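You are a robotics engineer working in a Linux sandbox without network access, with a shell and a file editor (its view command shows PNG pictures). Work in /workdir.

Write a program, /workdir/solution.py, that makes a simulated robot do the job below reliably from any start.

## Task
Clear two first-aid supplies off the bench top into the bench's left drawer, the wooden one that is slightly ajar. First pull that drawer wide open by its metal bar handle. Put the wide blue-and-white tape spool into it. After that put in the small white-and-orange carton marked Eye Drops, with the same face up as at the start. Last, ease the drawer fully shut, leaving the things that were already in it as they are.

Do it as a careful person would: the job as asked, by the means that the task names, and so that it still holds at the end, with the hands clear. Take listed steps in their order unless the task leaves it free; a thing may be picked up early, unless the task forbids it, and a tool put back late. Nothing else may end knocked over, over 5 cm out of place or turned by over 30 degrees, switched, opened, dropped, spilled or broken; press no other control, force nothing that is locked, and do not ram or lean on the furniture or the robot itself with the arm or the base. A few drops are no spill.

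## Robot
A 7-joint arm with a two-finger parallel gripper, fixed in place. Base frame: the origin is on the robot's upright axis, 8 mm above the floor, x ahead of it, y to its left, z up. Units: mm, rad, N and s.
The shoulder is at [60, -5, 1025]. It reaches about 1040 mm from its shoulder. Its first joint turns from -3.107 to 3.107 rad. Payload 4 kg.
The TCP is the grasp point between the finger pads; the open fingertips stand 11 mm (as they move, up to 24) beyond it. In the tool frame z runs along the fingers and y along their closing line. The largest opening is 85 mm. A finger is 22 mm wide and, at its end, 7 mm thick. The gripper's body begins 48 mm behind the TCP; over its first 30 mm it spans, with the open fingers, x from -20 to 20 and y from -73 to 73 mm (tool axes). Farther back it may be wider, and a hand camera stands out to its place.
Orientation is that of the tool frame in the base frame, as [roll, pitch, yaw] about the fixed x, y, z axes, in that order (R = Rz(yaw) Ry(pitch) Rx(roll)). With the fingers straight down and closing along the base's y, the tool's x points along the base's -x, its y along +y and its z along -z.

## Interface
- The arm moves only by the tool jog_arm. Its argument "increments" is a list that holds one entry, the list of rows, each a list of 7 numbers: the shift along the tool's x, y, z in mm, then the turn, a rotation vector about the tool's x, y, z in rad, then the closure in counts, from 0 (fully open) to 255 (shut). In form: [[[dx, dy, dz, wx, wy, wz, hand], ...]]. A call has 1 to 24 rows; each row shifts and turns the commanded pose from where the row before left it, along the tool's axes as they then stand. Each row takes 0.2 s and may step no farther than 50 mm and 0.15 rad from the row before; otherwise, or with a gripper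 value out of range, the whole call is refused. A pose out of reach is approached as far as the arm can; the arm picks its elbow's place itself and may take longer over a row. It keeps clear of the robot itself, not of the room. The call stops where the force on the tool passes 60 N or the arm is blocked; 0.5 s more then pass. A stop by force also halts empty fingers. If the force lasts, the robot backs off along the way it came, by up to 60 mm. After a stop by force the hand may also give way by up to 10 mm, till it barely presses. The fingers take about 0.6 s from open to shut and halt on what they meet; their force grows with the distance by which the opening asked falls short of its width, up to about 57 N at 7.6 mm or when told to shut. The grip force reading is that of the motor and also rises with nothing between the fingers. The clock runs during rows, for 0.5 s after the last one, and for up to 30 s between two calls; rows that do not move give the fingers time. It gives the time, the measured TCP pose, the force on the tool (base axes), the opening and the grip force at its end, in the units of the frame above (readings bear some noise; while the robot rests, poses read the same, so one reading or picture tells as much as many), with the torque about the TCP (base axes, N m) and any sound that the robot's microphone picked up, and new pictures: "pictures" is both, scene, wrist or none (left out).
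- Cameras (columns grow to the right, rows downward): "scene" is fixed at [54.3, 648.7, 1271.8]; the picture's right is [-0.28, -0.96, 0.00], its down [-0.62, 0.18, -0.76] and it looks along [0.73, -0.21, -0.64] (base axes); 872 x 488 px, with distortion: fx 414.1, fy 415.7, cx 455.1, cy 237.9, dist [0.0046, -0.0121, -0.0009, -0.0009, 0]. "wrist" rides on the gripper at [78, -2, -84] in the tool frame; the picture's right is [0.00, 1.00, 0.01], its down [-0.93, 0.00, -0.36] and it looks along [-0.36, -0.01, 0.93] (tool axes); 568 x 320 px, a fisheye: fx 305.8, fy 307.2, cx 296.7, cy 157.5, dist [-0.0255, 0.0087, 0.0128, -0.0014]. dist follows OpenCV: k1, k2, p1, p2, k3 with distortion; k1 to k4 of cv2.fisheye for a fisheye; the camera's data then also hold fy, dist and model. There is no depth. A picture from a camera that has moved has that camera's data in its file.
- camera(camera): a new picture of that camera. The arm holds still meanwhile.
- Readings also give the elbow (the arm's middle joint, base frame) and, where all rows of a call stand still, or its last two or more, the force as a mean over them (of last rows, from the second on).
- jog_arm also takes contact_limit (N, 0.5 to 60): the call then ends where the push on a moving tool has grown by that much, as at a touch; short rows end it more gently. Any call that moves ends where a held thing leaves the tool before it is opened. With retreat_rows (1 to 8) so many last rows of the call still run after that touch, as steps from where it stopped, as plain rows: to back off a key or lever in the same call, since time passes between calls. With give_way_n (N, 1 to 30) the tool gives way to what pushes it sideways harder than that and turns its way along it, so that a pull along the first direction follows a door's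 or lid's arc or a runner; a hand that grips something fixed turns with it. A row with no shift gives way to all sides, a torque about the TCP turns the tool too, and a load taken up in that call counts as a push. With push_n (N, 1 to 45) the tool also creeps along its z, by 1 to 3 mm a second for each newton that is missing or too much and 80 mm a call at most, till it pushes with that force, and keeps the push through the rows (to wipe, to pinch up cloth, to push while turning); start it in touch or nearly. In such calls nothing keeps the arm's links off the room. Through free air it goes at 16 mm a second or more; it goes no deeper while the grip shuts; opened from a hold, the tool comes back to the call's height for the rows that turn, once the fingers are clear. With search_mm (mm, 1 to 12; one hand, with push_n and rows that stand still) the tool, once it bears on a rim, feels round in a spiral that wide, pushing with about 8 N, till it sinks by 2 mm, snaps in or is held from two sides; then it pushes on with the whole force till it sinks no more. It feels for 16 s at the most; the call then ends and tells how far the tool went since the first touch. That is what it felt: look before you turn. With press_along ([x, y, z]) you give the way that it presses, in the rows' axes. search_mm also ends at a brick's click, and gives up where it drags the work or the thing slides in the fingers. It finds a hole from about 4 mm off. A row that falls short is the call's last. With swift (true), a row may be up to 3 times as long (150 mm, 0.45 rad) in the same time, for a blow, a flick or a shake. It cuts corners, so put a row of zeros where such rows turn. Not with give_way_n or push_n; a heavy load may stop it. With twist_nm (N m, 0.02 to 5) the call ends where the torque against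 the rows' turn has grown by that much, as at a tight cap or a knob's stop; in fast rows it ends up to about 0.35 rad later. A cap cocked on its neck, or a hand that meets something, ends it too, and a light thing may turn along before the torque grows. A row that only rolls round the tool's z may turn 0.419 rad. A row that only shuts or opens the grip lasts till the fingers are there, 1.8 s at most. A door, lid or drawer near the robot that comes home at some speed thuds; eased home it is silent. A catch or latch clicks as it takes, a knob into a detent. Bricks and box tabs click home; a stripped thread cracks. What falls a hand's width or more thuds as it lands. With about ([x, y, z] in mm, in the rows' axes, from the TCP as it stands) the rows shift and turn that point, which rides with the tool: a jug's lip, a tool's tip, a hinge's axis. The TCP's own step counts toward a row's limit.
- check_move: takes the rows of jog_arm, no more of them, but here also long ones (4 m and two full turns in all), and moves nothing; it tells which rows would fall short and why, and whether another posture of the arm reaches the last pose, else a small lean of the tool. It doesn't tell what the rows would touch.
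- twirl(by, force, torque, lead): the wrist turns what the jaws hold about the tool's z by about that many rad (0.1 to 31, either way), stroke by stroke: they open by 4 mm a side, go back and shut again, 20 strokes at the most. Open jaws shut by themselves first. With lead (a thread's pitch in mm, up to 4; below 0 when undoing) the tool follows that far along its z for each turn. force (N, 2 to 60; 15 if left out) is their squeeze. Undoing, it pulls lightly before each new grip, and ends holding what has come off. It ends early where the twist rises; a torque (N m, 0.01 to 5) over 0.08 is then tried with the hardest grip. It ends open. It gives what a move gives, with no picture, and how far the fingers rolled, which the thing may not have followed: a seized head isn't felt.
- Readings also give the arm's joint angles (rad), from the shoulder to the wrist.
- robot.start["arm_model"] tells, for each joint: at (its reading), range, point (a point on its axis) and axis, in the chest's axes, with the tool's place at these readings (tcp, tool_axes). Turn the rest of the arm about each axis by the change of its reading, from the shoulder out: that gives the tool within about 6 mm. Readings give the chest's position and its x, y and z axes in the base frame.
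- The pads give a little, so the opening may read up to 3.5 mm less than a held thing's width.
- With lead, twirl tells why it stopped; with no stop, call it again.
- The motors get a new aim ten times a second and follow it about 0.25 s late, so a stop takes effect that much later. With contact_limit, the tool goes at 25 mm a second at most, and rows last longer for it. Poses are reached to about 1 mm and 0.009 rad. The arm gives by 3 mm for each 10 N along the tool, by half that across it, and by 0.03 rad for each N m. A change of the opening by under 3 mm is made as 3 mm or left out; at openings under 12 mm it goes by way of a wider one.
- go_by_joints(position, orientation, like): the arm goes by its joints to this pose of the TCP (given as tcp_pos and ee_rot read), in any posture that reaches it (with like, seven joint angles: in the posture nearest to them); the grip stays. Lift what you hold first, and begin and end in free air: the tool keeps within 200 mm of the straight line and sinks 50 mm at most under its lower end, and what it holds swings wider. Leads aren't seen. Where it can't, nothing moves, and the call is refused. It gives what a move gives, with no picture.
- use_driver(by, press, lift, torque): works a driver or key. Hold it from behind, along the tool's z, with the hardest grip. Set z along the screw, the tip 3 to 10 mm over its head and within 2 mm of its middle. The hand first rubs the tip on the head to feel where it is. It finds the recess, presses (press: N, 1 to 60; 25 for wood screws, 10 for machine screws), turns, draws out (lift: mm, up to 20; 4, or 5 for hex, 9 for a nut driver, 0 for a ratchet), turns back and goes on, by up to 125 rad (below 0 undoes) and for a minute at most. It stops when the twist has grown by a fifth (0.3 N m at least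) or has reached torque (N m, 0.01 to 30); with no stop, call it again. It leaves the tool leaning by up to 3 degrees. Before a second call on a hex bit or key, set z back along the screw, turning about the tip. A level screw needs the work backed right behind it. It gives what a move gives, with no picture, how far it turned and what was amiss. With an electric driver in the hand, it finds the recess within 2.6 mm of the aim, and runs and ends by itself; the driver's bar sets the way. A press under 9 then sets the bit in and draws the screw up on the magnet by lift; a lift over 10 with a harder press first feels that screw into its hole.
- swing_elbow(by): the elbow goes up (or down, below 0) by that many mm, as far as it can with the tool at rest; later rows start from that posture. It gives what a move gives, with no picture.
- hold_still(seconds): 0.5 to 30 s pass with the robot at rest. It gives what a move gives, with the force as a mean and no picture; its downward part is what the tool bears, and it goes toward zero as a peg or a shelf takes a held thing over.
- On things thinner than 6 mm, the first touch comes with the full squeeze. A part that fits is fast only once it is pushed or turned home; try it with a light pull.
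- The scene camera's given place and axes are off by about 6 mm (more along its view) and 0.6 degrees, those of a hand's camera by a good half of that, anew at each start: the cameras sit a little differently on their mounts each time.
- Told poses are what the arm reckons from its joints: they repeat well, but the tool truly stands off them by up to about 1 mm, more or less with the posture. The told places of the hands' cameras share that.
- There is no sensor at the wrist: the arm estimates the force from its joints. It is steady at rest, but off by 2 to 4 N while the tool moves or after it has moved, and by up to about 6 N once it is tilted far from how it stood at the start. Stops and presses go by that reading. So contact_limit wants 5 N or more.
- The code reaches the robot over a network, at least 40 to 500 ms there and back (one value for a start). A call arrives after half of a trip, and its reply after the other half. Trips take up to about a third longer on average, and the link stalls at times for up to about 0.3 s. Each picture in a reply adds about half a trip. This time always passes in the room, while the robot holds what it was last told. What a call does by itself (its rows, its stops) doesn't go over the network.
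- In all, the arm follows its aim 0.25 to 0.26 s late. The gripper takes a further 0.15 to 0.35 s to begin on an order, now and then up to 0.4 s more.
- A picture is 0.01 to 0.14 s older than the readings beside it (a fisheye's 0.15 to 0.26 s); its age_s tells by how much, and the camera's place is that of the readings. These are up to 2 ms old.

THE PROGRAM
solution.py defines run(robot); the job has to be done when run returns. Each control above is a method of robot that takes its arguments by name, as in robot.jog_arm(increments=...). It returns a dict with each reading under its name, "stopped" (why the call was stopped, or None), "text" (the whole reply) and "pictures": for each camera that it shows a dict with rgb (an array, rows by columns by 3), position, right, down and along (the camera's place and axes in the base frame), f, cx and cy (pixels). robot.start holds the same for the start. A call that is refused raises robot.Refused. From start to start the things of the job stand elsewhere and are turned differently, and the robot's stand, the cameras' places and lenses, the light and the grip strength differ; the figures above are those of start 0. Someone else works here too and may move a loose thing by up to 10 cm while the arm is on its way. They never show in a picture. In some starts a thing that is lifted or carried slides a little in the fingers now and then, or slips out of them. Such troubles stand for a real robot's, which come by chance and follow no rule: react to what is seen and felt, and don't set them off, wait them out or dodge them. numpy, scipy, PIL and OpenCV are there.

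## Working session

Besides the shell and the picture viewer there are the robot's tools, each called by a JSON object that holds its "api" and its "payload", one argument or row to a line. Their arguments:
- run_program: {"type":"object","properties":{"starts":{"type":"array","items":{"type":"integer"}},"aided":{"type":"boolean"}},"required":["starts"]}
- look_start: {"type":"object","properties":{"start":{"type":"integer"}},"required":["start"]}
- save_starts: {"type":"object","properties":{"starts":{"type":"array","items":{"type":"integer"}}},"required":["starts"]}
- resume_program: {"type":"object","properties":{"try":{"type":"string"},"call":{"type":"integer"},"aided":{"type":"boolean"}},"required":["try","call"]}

Start 0 reads:
time_s: 0.0
tcp_pos: [514.4, 175.0, 996.7]
ee_rot: [-3.141, 0.0, -3.14]
ft_force: [0.0, 0.0, 0.0]
wrist_torque: [0.0, 0.0, 0.0]
grip_width: 85.2
grip_force: 0.1
joint angles: [-0.047, 0.555, -0.691, 1.4, 0.354, 1.311, 2.484]
elbow: [278.1, -16.9, 1384.9]
chest position: [-0.1, 0.0, 1024.8]
chest axes: [[1.0, 0.0002, 0.0], [-0.0002, 1.0, 0.0], [0.0, 0.0, 1.0]]
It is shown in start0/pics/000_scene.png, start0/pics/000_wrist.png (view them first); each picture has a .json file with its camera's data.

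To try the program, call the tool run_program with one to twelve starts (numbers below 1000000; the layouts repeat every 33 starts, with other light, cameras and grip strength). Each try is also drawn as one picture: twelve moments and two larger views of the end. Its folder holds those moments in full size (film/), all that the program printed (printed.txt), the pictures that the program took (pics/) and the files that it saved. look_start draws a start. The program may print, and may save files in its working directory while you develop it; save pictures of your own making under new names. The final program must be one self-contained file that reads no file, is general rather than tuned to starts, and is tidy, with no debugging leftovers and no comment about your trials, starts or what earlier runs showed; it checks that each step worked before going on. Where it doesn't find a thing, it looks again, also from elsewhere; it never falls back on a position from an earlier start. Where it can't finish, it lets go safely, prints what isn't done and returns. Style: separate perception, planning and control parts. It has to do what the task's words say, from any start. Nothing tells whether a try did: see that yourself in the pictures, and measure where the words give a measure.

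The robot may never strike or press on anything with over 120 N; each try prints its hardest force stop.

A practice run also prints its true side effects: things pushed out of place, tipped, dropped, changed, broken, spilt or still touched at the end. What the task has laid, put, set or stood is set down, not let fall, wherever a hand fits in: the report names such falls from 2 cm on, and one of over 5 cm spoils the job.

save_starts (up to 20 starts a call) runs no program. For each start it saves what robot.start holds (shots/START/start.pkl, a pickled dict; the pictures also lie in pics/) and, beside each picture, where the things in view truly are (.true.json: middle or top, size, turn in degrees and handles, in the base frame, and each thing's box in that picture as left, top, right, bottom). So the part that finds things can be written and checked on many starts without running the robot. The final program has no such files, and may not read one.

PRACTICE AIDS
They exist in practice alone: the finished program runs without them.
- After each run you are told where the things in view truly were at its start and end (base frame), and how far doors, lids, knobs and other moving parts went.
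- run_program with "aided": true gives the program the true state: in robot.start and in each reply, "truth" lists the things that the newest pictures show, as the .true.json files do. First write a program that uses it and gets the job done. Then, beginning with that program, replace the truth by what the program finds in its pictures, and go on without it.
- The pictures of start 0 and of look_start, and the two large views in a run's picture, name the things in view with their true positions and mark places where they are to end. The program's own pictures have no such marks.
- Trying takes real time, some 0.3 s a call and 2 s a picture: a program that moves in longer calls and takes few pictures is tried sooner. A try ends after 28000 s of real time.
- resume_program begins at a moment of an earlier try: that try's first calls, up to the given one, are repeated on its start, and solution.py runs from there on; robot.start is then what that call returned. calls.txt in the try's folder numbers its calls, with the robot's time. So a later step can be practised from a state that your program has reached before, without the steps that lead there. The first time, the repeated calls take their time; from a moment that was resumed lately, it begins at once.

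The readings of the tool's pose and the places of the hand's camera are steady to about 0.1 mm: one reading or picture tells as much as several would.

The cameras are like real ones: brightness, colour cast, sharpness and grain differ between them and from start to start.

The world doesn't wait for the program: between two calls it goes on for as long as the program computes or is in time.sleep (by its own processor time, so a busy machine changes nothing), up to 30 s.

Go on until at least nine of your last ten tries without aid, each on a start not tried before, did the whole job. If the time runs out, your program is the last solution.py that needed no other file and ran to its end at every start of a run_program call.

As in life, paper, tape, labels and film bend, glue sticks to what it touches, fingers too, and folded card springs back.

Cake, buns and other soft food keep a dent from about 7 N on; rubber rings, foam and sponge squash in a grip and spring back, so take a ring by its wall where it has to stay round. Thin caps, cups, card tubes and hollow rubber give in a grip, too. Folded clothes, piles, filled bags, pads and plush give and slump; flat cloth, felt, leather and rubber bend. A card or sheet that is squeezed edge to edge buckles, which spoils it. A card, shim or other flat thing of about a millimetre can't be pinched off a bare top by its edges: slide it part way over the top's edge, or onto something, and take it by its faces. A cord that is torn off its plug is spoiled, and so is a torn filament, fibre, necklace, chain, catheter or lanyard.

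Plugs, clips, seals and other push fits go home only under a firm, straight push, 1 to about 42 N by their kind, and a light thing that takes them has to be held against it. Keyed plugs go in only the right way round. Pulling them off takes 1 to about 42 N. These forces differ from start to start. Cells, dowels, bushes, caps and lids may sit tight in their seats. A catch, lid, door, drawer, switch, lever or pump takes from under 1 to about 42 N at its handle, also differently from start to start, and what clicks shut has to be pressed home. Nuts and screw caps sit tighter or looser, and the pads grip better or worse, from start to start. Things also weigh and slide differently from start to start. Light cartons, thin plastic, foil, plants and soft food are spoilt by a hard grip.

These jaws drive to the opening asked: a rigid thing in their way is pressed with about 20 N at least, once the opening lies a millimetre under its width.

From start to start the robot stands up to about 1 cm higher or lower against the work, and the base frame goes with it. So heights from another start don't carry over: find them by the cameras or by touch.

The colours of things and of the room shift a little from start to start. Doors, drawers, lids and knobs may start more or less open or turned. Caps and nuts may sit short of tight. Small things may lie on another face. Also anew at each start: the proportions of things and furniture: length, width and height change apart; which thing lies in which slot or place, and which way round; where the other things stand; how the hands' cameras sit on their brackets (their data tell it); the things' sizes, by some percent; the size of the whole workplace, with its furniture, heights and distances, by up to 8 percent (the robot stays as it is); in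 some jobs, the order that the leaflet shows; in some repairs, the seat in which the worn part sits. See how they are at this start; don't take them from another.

```bash
cd /workdir && ls -laR . | head -50 && cat start0/pics/*.json && nproc && python3 -c "import cv2, numpy, scipy; print(cv2.__version__, numpy.__version__, scipy.__version__)"
```

```text
.:
total 16
drwxr-xr-x  4 agent agent 4096 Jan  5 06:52 .
drwxr-xr-x 22 root  root  4096 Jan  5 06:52 ..
drwxr-xr-x  2 agent agent 4096 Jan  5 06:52 pics
drwxr-xr-x  3 agent agent 4096 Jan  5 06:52 start0

./pics:
total 8
drwxr-xr-x 2 agent agent 4096 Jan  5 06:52 .
drwxr-xr-x 4 agent agent 4096 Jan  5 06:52 ..

./start0:
total 12
drwxr-xr-x 3 agent agent 4096 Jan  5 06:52 .
drwxr-xr-x 4 agent agent 4096 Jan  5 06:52 ..
drwxr-xr-x 2 agent agent 4096 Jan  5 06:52 pics

./start0/pics:
total 888
drwxr-xr-x 2 agent agent   4096 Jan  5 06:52 .
drwxr-xr-x 3 agent agent   4096 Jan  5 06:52 ..
-rw-r--r-- 1 agent agent    275 Jan  1  1970 000_scene.json
-rw-r--r-- 1 agent agent 664030 Jan  1  1970 000_scene.png
-rw-r--r-- 1 agent agent    271 Jan  1  1970 000_wrist.json
-rw-r--r-- 1 agent agent 224998 Jan  1  1970 000_wrist.png
{"position": [54.3, 648.7, 1271.8], "right": [-0.277, -0.9609, 0.0], "down": [-0.6192, 0.1785, -0.7647], "along": [0.7348, -0.2118, -0.6444], "f": 414.1, "cx": 455.1, "cy": 237.9, "fy": 415.7, "dist": [0.0046, -0.0121, -0.0009, -0.0009, 0], "model": "radial", "age_s": 0.039}{"position": [436.8, 174.1, 1080.6], "right": [0.0015, 1.0, -0.0105], "down": [0.9349, 0.0023, 0.3549], "along": [0.3549, -0.0104, -0.9348], "f": 305.8, "cx": 296.7, "cy": 157.5, "fy": 307.2, "dist": [-0.0255, 0.0087, 0.0128, -0.0014], "model": "fisheye", "age_s": 0.258}2
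4.12.0 2.3.5 1.16.1
```

View /workdir/start0/pics/000_scene.png

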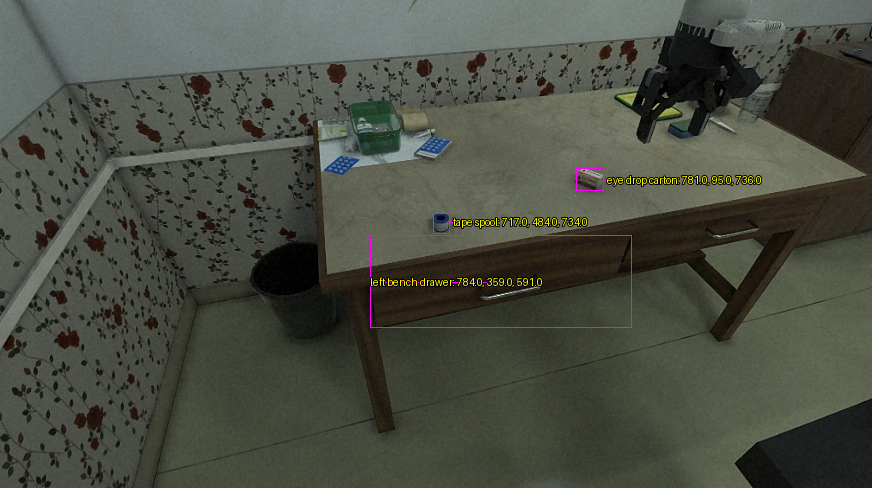

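View /workdir/start0/pics/000_wrist.png

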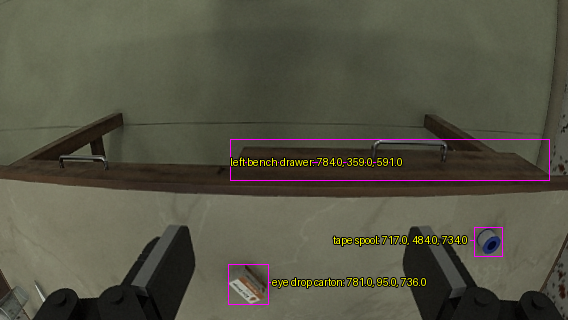

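{"api": "save_starts", "payload": {
  "starts": [0,1,2,3,4,5,6,7,8,9,10,11,12,13,14,15,16,17,18,19]
}}

```text
shots/0: start.pkl, pics/000_scene.true.json, pics/000_wrist.true.json
shots/1: start.pkl, pics/000_scene.true.json, pics/000_wrist.true.json
shots/2: start.pkl, pics/000_scene.true.json, pics/000_wrist.true.json
shots/3: start.pkl, pics/000_scene.true.json, pics/000_wrist.true.json
shots/4: start.pkl, pics/000_scene.true.json, pics/000_wrist.true.json
shots/5: start.pkl, pics/000_scene.true.json, pics/000_wrist.true.json
shots/6: start.pkl, pics/000_scene.true.json, pics/000_wrist.true.json
shots/7: start.pkl, pics/000_scene.true.json, pics/000_wrist.true.json
shots/8: start.pkl, pics/000_scene.true.json, pics/000_wrist.true.json
shots/9: start.pkl, pics/000_scene.true.json, pics/000_wrist.true.json
shots/10: start.pkl, pics/000_scene.true.json, pics/000_wrist.true.json
shots/11: start.pkl, pics/000_scene.true.json, pics/000_wrist.true.json
shots/12: start.pkl, pics/000_scene.true.json, pics/000_wrist.true.json
shots/13: start.pkl, pics/000_scene.true.json, pics/000_wrist.true.json
shots/14: start.pkl, pics/000_scene.true.json, pics/000_wrist.true.json
shots/15: start.pkl, pics/000_scene.true.json, pics/000_wrist.true.json
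shots/16: start.pkl, pics/000_scene.true.json, pics/000_wrist.true.json
shots/17: start.pkl, pics/000_scene.true.json, pics/000_wrist.true.json
shots/18: start.pkl, pics/000_scene.true.json, pics/000_wrist.true.json
shots/19: start.pkl, pics/000_scene.true.json, pics/000_wrist.true.json
```

```bash
cd /workdir && ls -R shots/0 && cat shots/0/pics/*.true.json && echo && python3 -c "
import pickle
d=pickle.load(open('shots/0/start.pkl','rb'))
for k,v in d.items():
    if k=='pictures':
        for c,p in v.items(): print(c,{a:(b if a!='rgb' else b.shape) for a,b in p.items()})
    else: print(k,v)
"
```

```text
shots/0:
pics
start.pkl

shots/0/pics:
000_scene.json
000_scene.png
000_scene.true.json
000_wrist.json
000_wrist.png
000_wrist.true.json
{"time_s": 0.0, "things": [{"name": "left bench drawer", "centre": [784.0, 359.0, 591.0], "handles": [[589.0, 362.0, 616.0]], "moves": "slides", "axis": [-1.0, 0.01, 0.0], "now": 37.5, "shut_open": [0.0, 309.0], "box": [370, 235, 631, 327]}, {"name": "tape spool", "centre": [717.0, 484.0, 734.0], "size": [34.0, 34.0, 25.0], "yaw": -112.0, "tilt": 0, "foot_top_z": [722.0, 747.0], "box": [433, 213, 449, 233]}, {"name": "eye drop carton", "centre": [781.0, 95.0, 736.0], "size": [53.0, 31.0, 28.0], "yaw": -146.0, "tilt": 0, "foot_top_z": [722.0, 750.0], "box": [576, 168, 603, 190]}]}{"time_s": 0.0, "things": [{"name": "left bench drawer", "centre": [784.0, 359.0, 591.0], "handles": [[589.0, 362.0, 616.0]], "moves": "slides", "axis": [-1.0, 0.01, 0.0], "now": 37.5, "shut_open": [0.0, 309.0], "box": [230, 139, 549, 180]}, {"name": "tape spool", "centre": [717.0, 484.0, 734.0], "size": [34.0, 34.0, 25.0], "yaw": -112.0, "tilt": 0, "foot_top_z": [722.0, 747.0], "box": [474, 227, 502, 256]}, {"name": "eye drop carton", "centre": [781.0, 95.0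, 736.0], "size": [53.0, 31.0, 28.0], "yaw": -146.0, "tilt": 0, "foot_top_z": [722.0, 750.0], "box": [228, 264, 268, 304]}]}
stopped None
text time_s: 0.0
tcp_pos: [514.4, 175.0, 996.7]
ee_rot: [-3.141, 0.0, -3.14]
ft_force: [0.0, 0.0, 0.0]
wrist_torque: [0.0, 0.0, 0.0]
grip_width: 85.2
grip_force: 0.1
joint angles: [-0.047, 0.555, -0.691, 1.4, 0.354, 1.311, 2.484]
elbow: [278.1, -16.9, 1384.9]
chest position: [-0.1, 0.0, 1024.8]
chest axes: [[1.0, 0.0002, 0.0], [-0.0002, 1.0, 0.0], [0.0, 0.0, 1.0]]
time_s 0.0
tcp_pos [514.4, 175.0, 996.7]
ee_rot [-3.141, 0.0, -3.14]
ft_force [0.0, 0.0, 0.0]
wrist_torque [0.0, 0.0, 0.0]
grip_width 85.2
grip_force 0.1
joint angles [-0.047, 0.555, -0.691, 1.4, 0.354, 1.311, 2.484]
elbow [278.1, -16.9, 1384.9]
chest position [-0.1, 0.0, 1024.8]
chest axes [[1.0, 0.0002, 0.0], [-0.0002, 1.0, 0.0], [0.0, 0.0, 1.0]]
scene {'position': array([  54.3,  648.7, 1271.8]), 'right': array([-0.277 , -0.9609,  0.    ]), 'down': array([-0.6192,  0.1785, -0.7647]), 'along': array([ 0.7348, -0.2118, -0.6444]), 'f': 414.1, 'cx': 455.1, 'cy': 237.9, 'fy': 415.7, 'dist': array([ 0.0046, -0.0121, -0.0009, -0.0009,  0.    ]), 'model': 'radial', 'age_s': 0.039, 'rgb': (488, 872, 3)}
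wrist {'position': array([ 436.8,  174.1, 1080.6]), 'right': array([ 0.0015,  1.    , -0.0105]), 'down': array([0.9349, 0.0023, 0.3549]), 'along': array([ 0.3549, -0.0104, -0.9348]), 'f': 305.8, 'cx': 296.7, 'cy': 157.5, 'fy': 307.2, 'dist': array([-0.0255,  0.0087,  0.0128, -0.0014]), 'model': 'fisheye', 'age_s': 0.258, 'rgb': (320, 568, 3)}
arm_model {'at': [-0.04643, 0.55484, -0.69028, 1.40045, 0.3543, 1.31092, 2.48308], 'range': [[-3.05433, 3.05433], [-2.19911, 2.19911], [-3.05433, 3.05433], [0.03491, 2.53073], [-3.05433, 3.05433], [-2.04204, 2.04204], [-3.05433, 3.05433]], 'point': [[60.0, 0.0, -128.4], [59.7, -5.4, 0.0], [170.1, -16.9, 178.8], [277.6, -17.0, 359.8], [433.6, 111.6, 308.5], [514.3, 174.6, 281.4], [514.3, 174.8, 113.9]], 'axis': [[0.0, 0.0, 1.0], [0.0465, 0.9989, 0.0], [-0.5262, 0.0245, -0.85], [-0.5048, 0.7954, 0.3354], [-0.7636, -0.5927, 0.2562], [-0.6131, 0.79, 0.0], [-0.0006, -0.0005, 1.0]], 'slides': [False, False, False, False, False, False, False], 'tcp': [514.4, 174.8, -28.1], 'tool_axes': [[-1.0, -0.0015, -0.0006], [-0.0015, 1.0, 0.0005], [0.0006, 0.0005, -1.0]]}
```

{"api": "save_starts", "payload": {
  "starts": [20,21,22,23,24,25,26,27,28,29,30,31,32,33,34,35,36,37,38,39]
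}}

```text
shots/20: start.pkl, pics/000_scene.true.json, pics/000_wrist.true.json
shots/21: start.pkl, pics/000_scene.true.json, pics/000_wrist.true.json
shots/22: start.pkl, pics/000_scene.true.json, pics/000_wrist.true.json
shots/23: start.pkl, pics/000_scene.true.json, pics/000_wrist.true.json
shots/24: start.pkl, pics/000_scene.true.json, pics/000_wrist.true.json
shots/25: start.pkl, pics/000_scene.true.json, pics/000_wrist.true.json
shots/26: start.pkl, pics/000_scene.true.json, pics/000_wrist.true.json
shots/27: start.pkl, pics/000_scene.true.json, pics/000_wrist.true.json
shots/28: start.pkl, pics/000_scene.true.json, pics/000_wrist.true.json
shots/29: start.pkl, pics/000_scene.true.json, pics/000_wrist.true.json
shots/30: start.pkl, pics/000_scene.true.json, pics/000_wrist.true.json
shots/31: start.pkl, pics/000_scene.true.json, pics/000_wrist.true.json
shots/32: start.pkl, pics/000_scene.true.json, pics/000_wrist.true.json
shots/33: start.pkl, pics/000_scene.true.json, pics/000_wrist.true.json
shots/34: start.pkl, pics/000_scene.true.json, pics/000_wrist.true.json
shots/35: start.pkl, pics/000_scene.true.json, pics/000_wrist.true.json
shots/36: start.pkl, pics/000_scene.true.json, pics/000_wrist.true.json
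shots/37: start.pkl, pics/000_scene.true.json, pics/000_wrist.true.json
shots/38: start.pkl, pics/000_scene.true.json, pics/000_wrist.true.json
shots/39: start.pkl, pics/000_scene.true.json, pics/000_wrist.true.json
```

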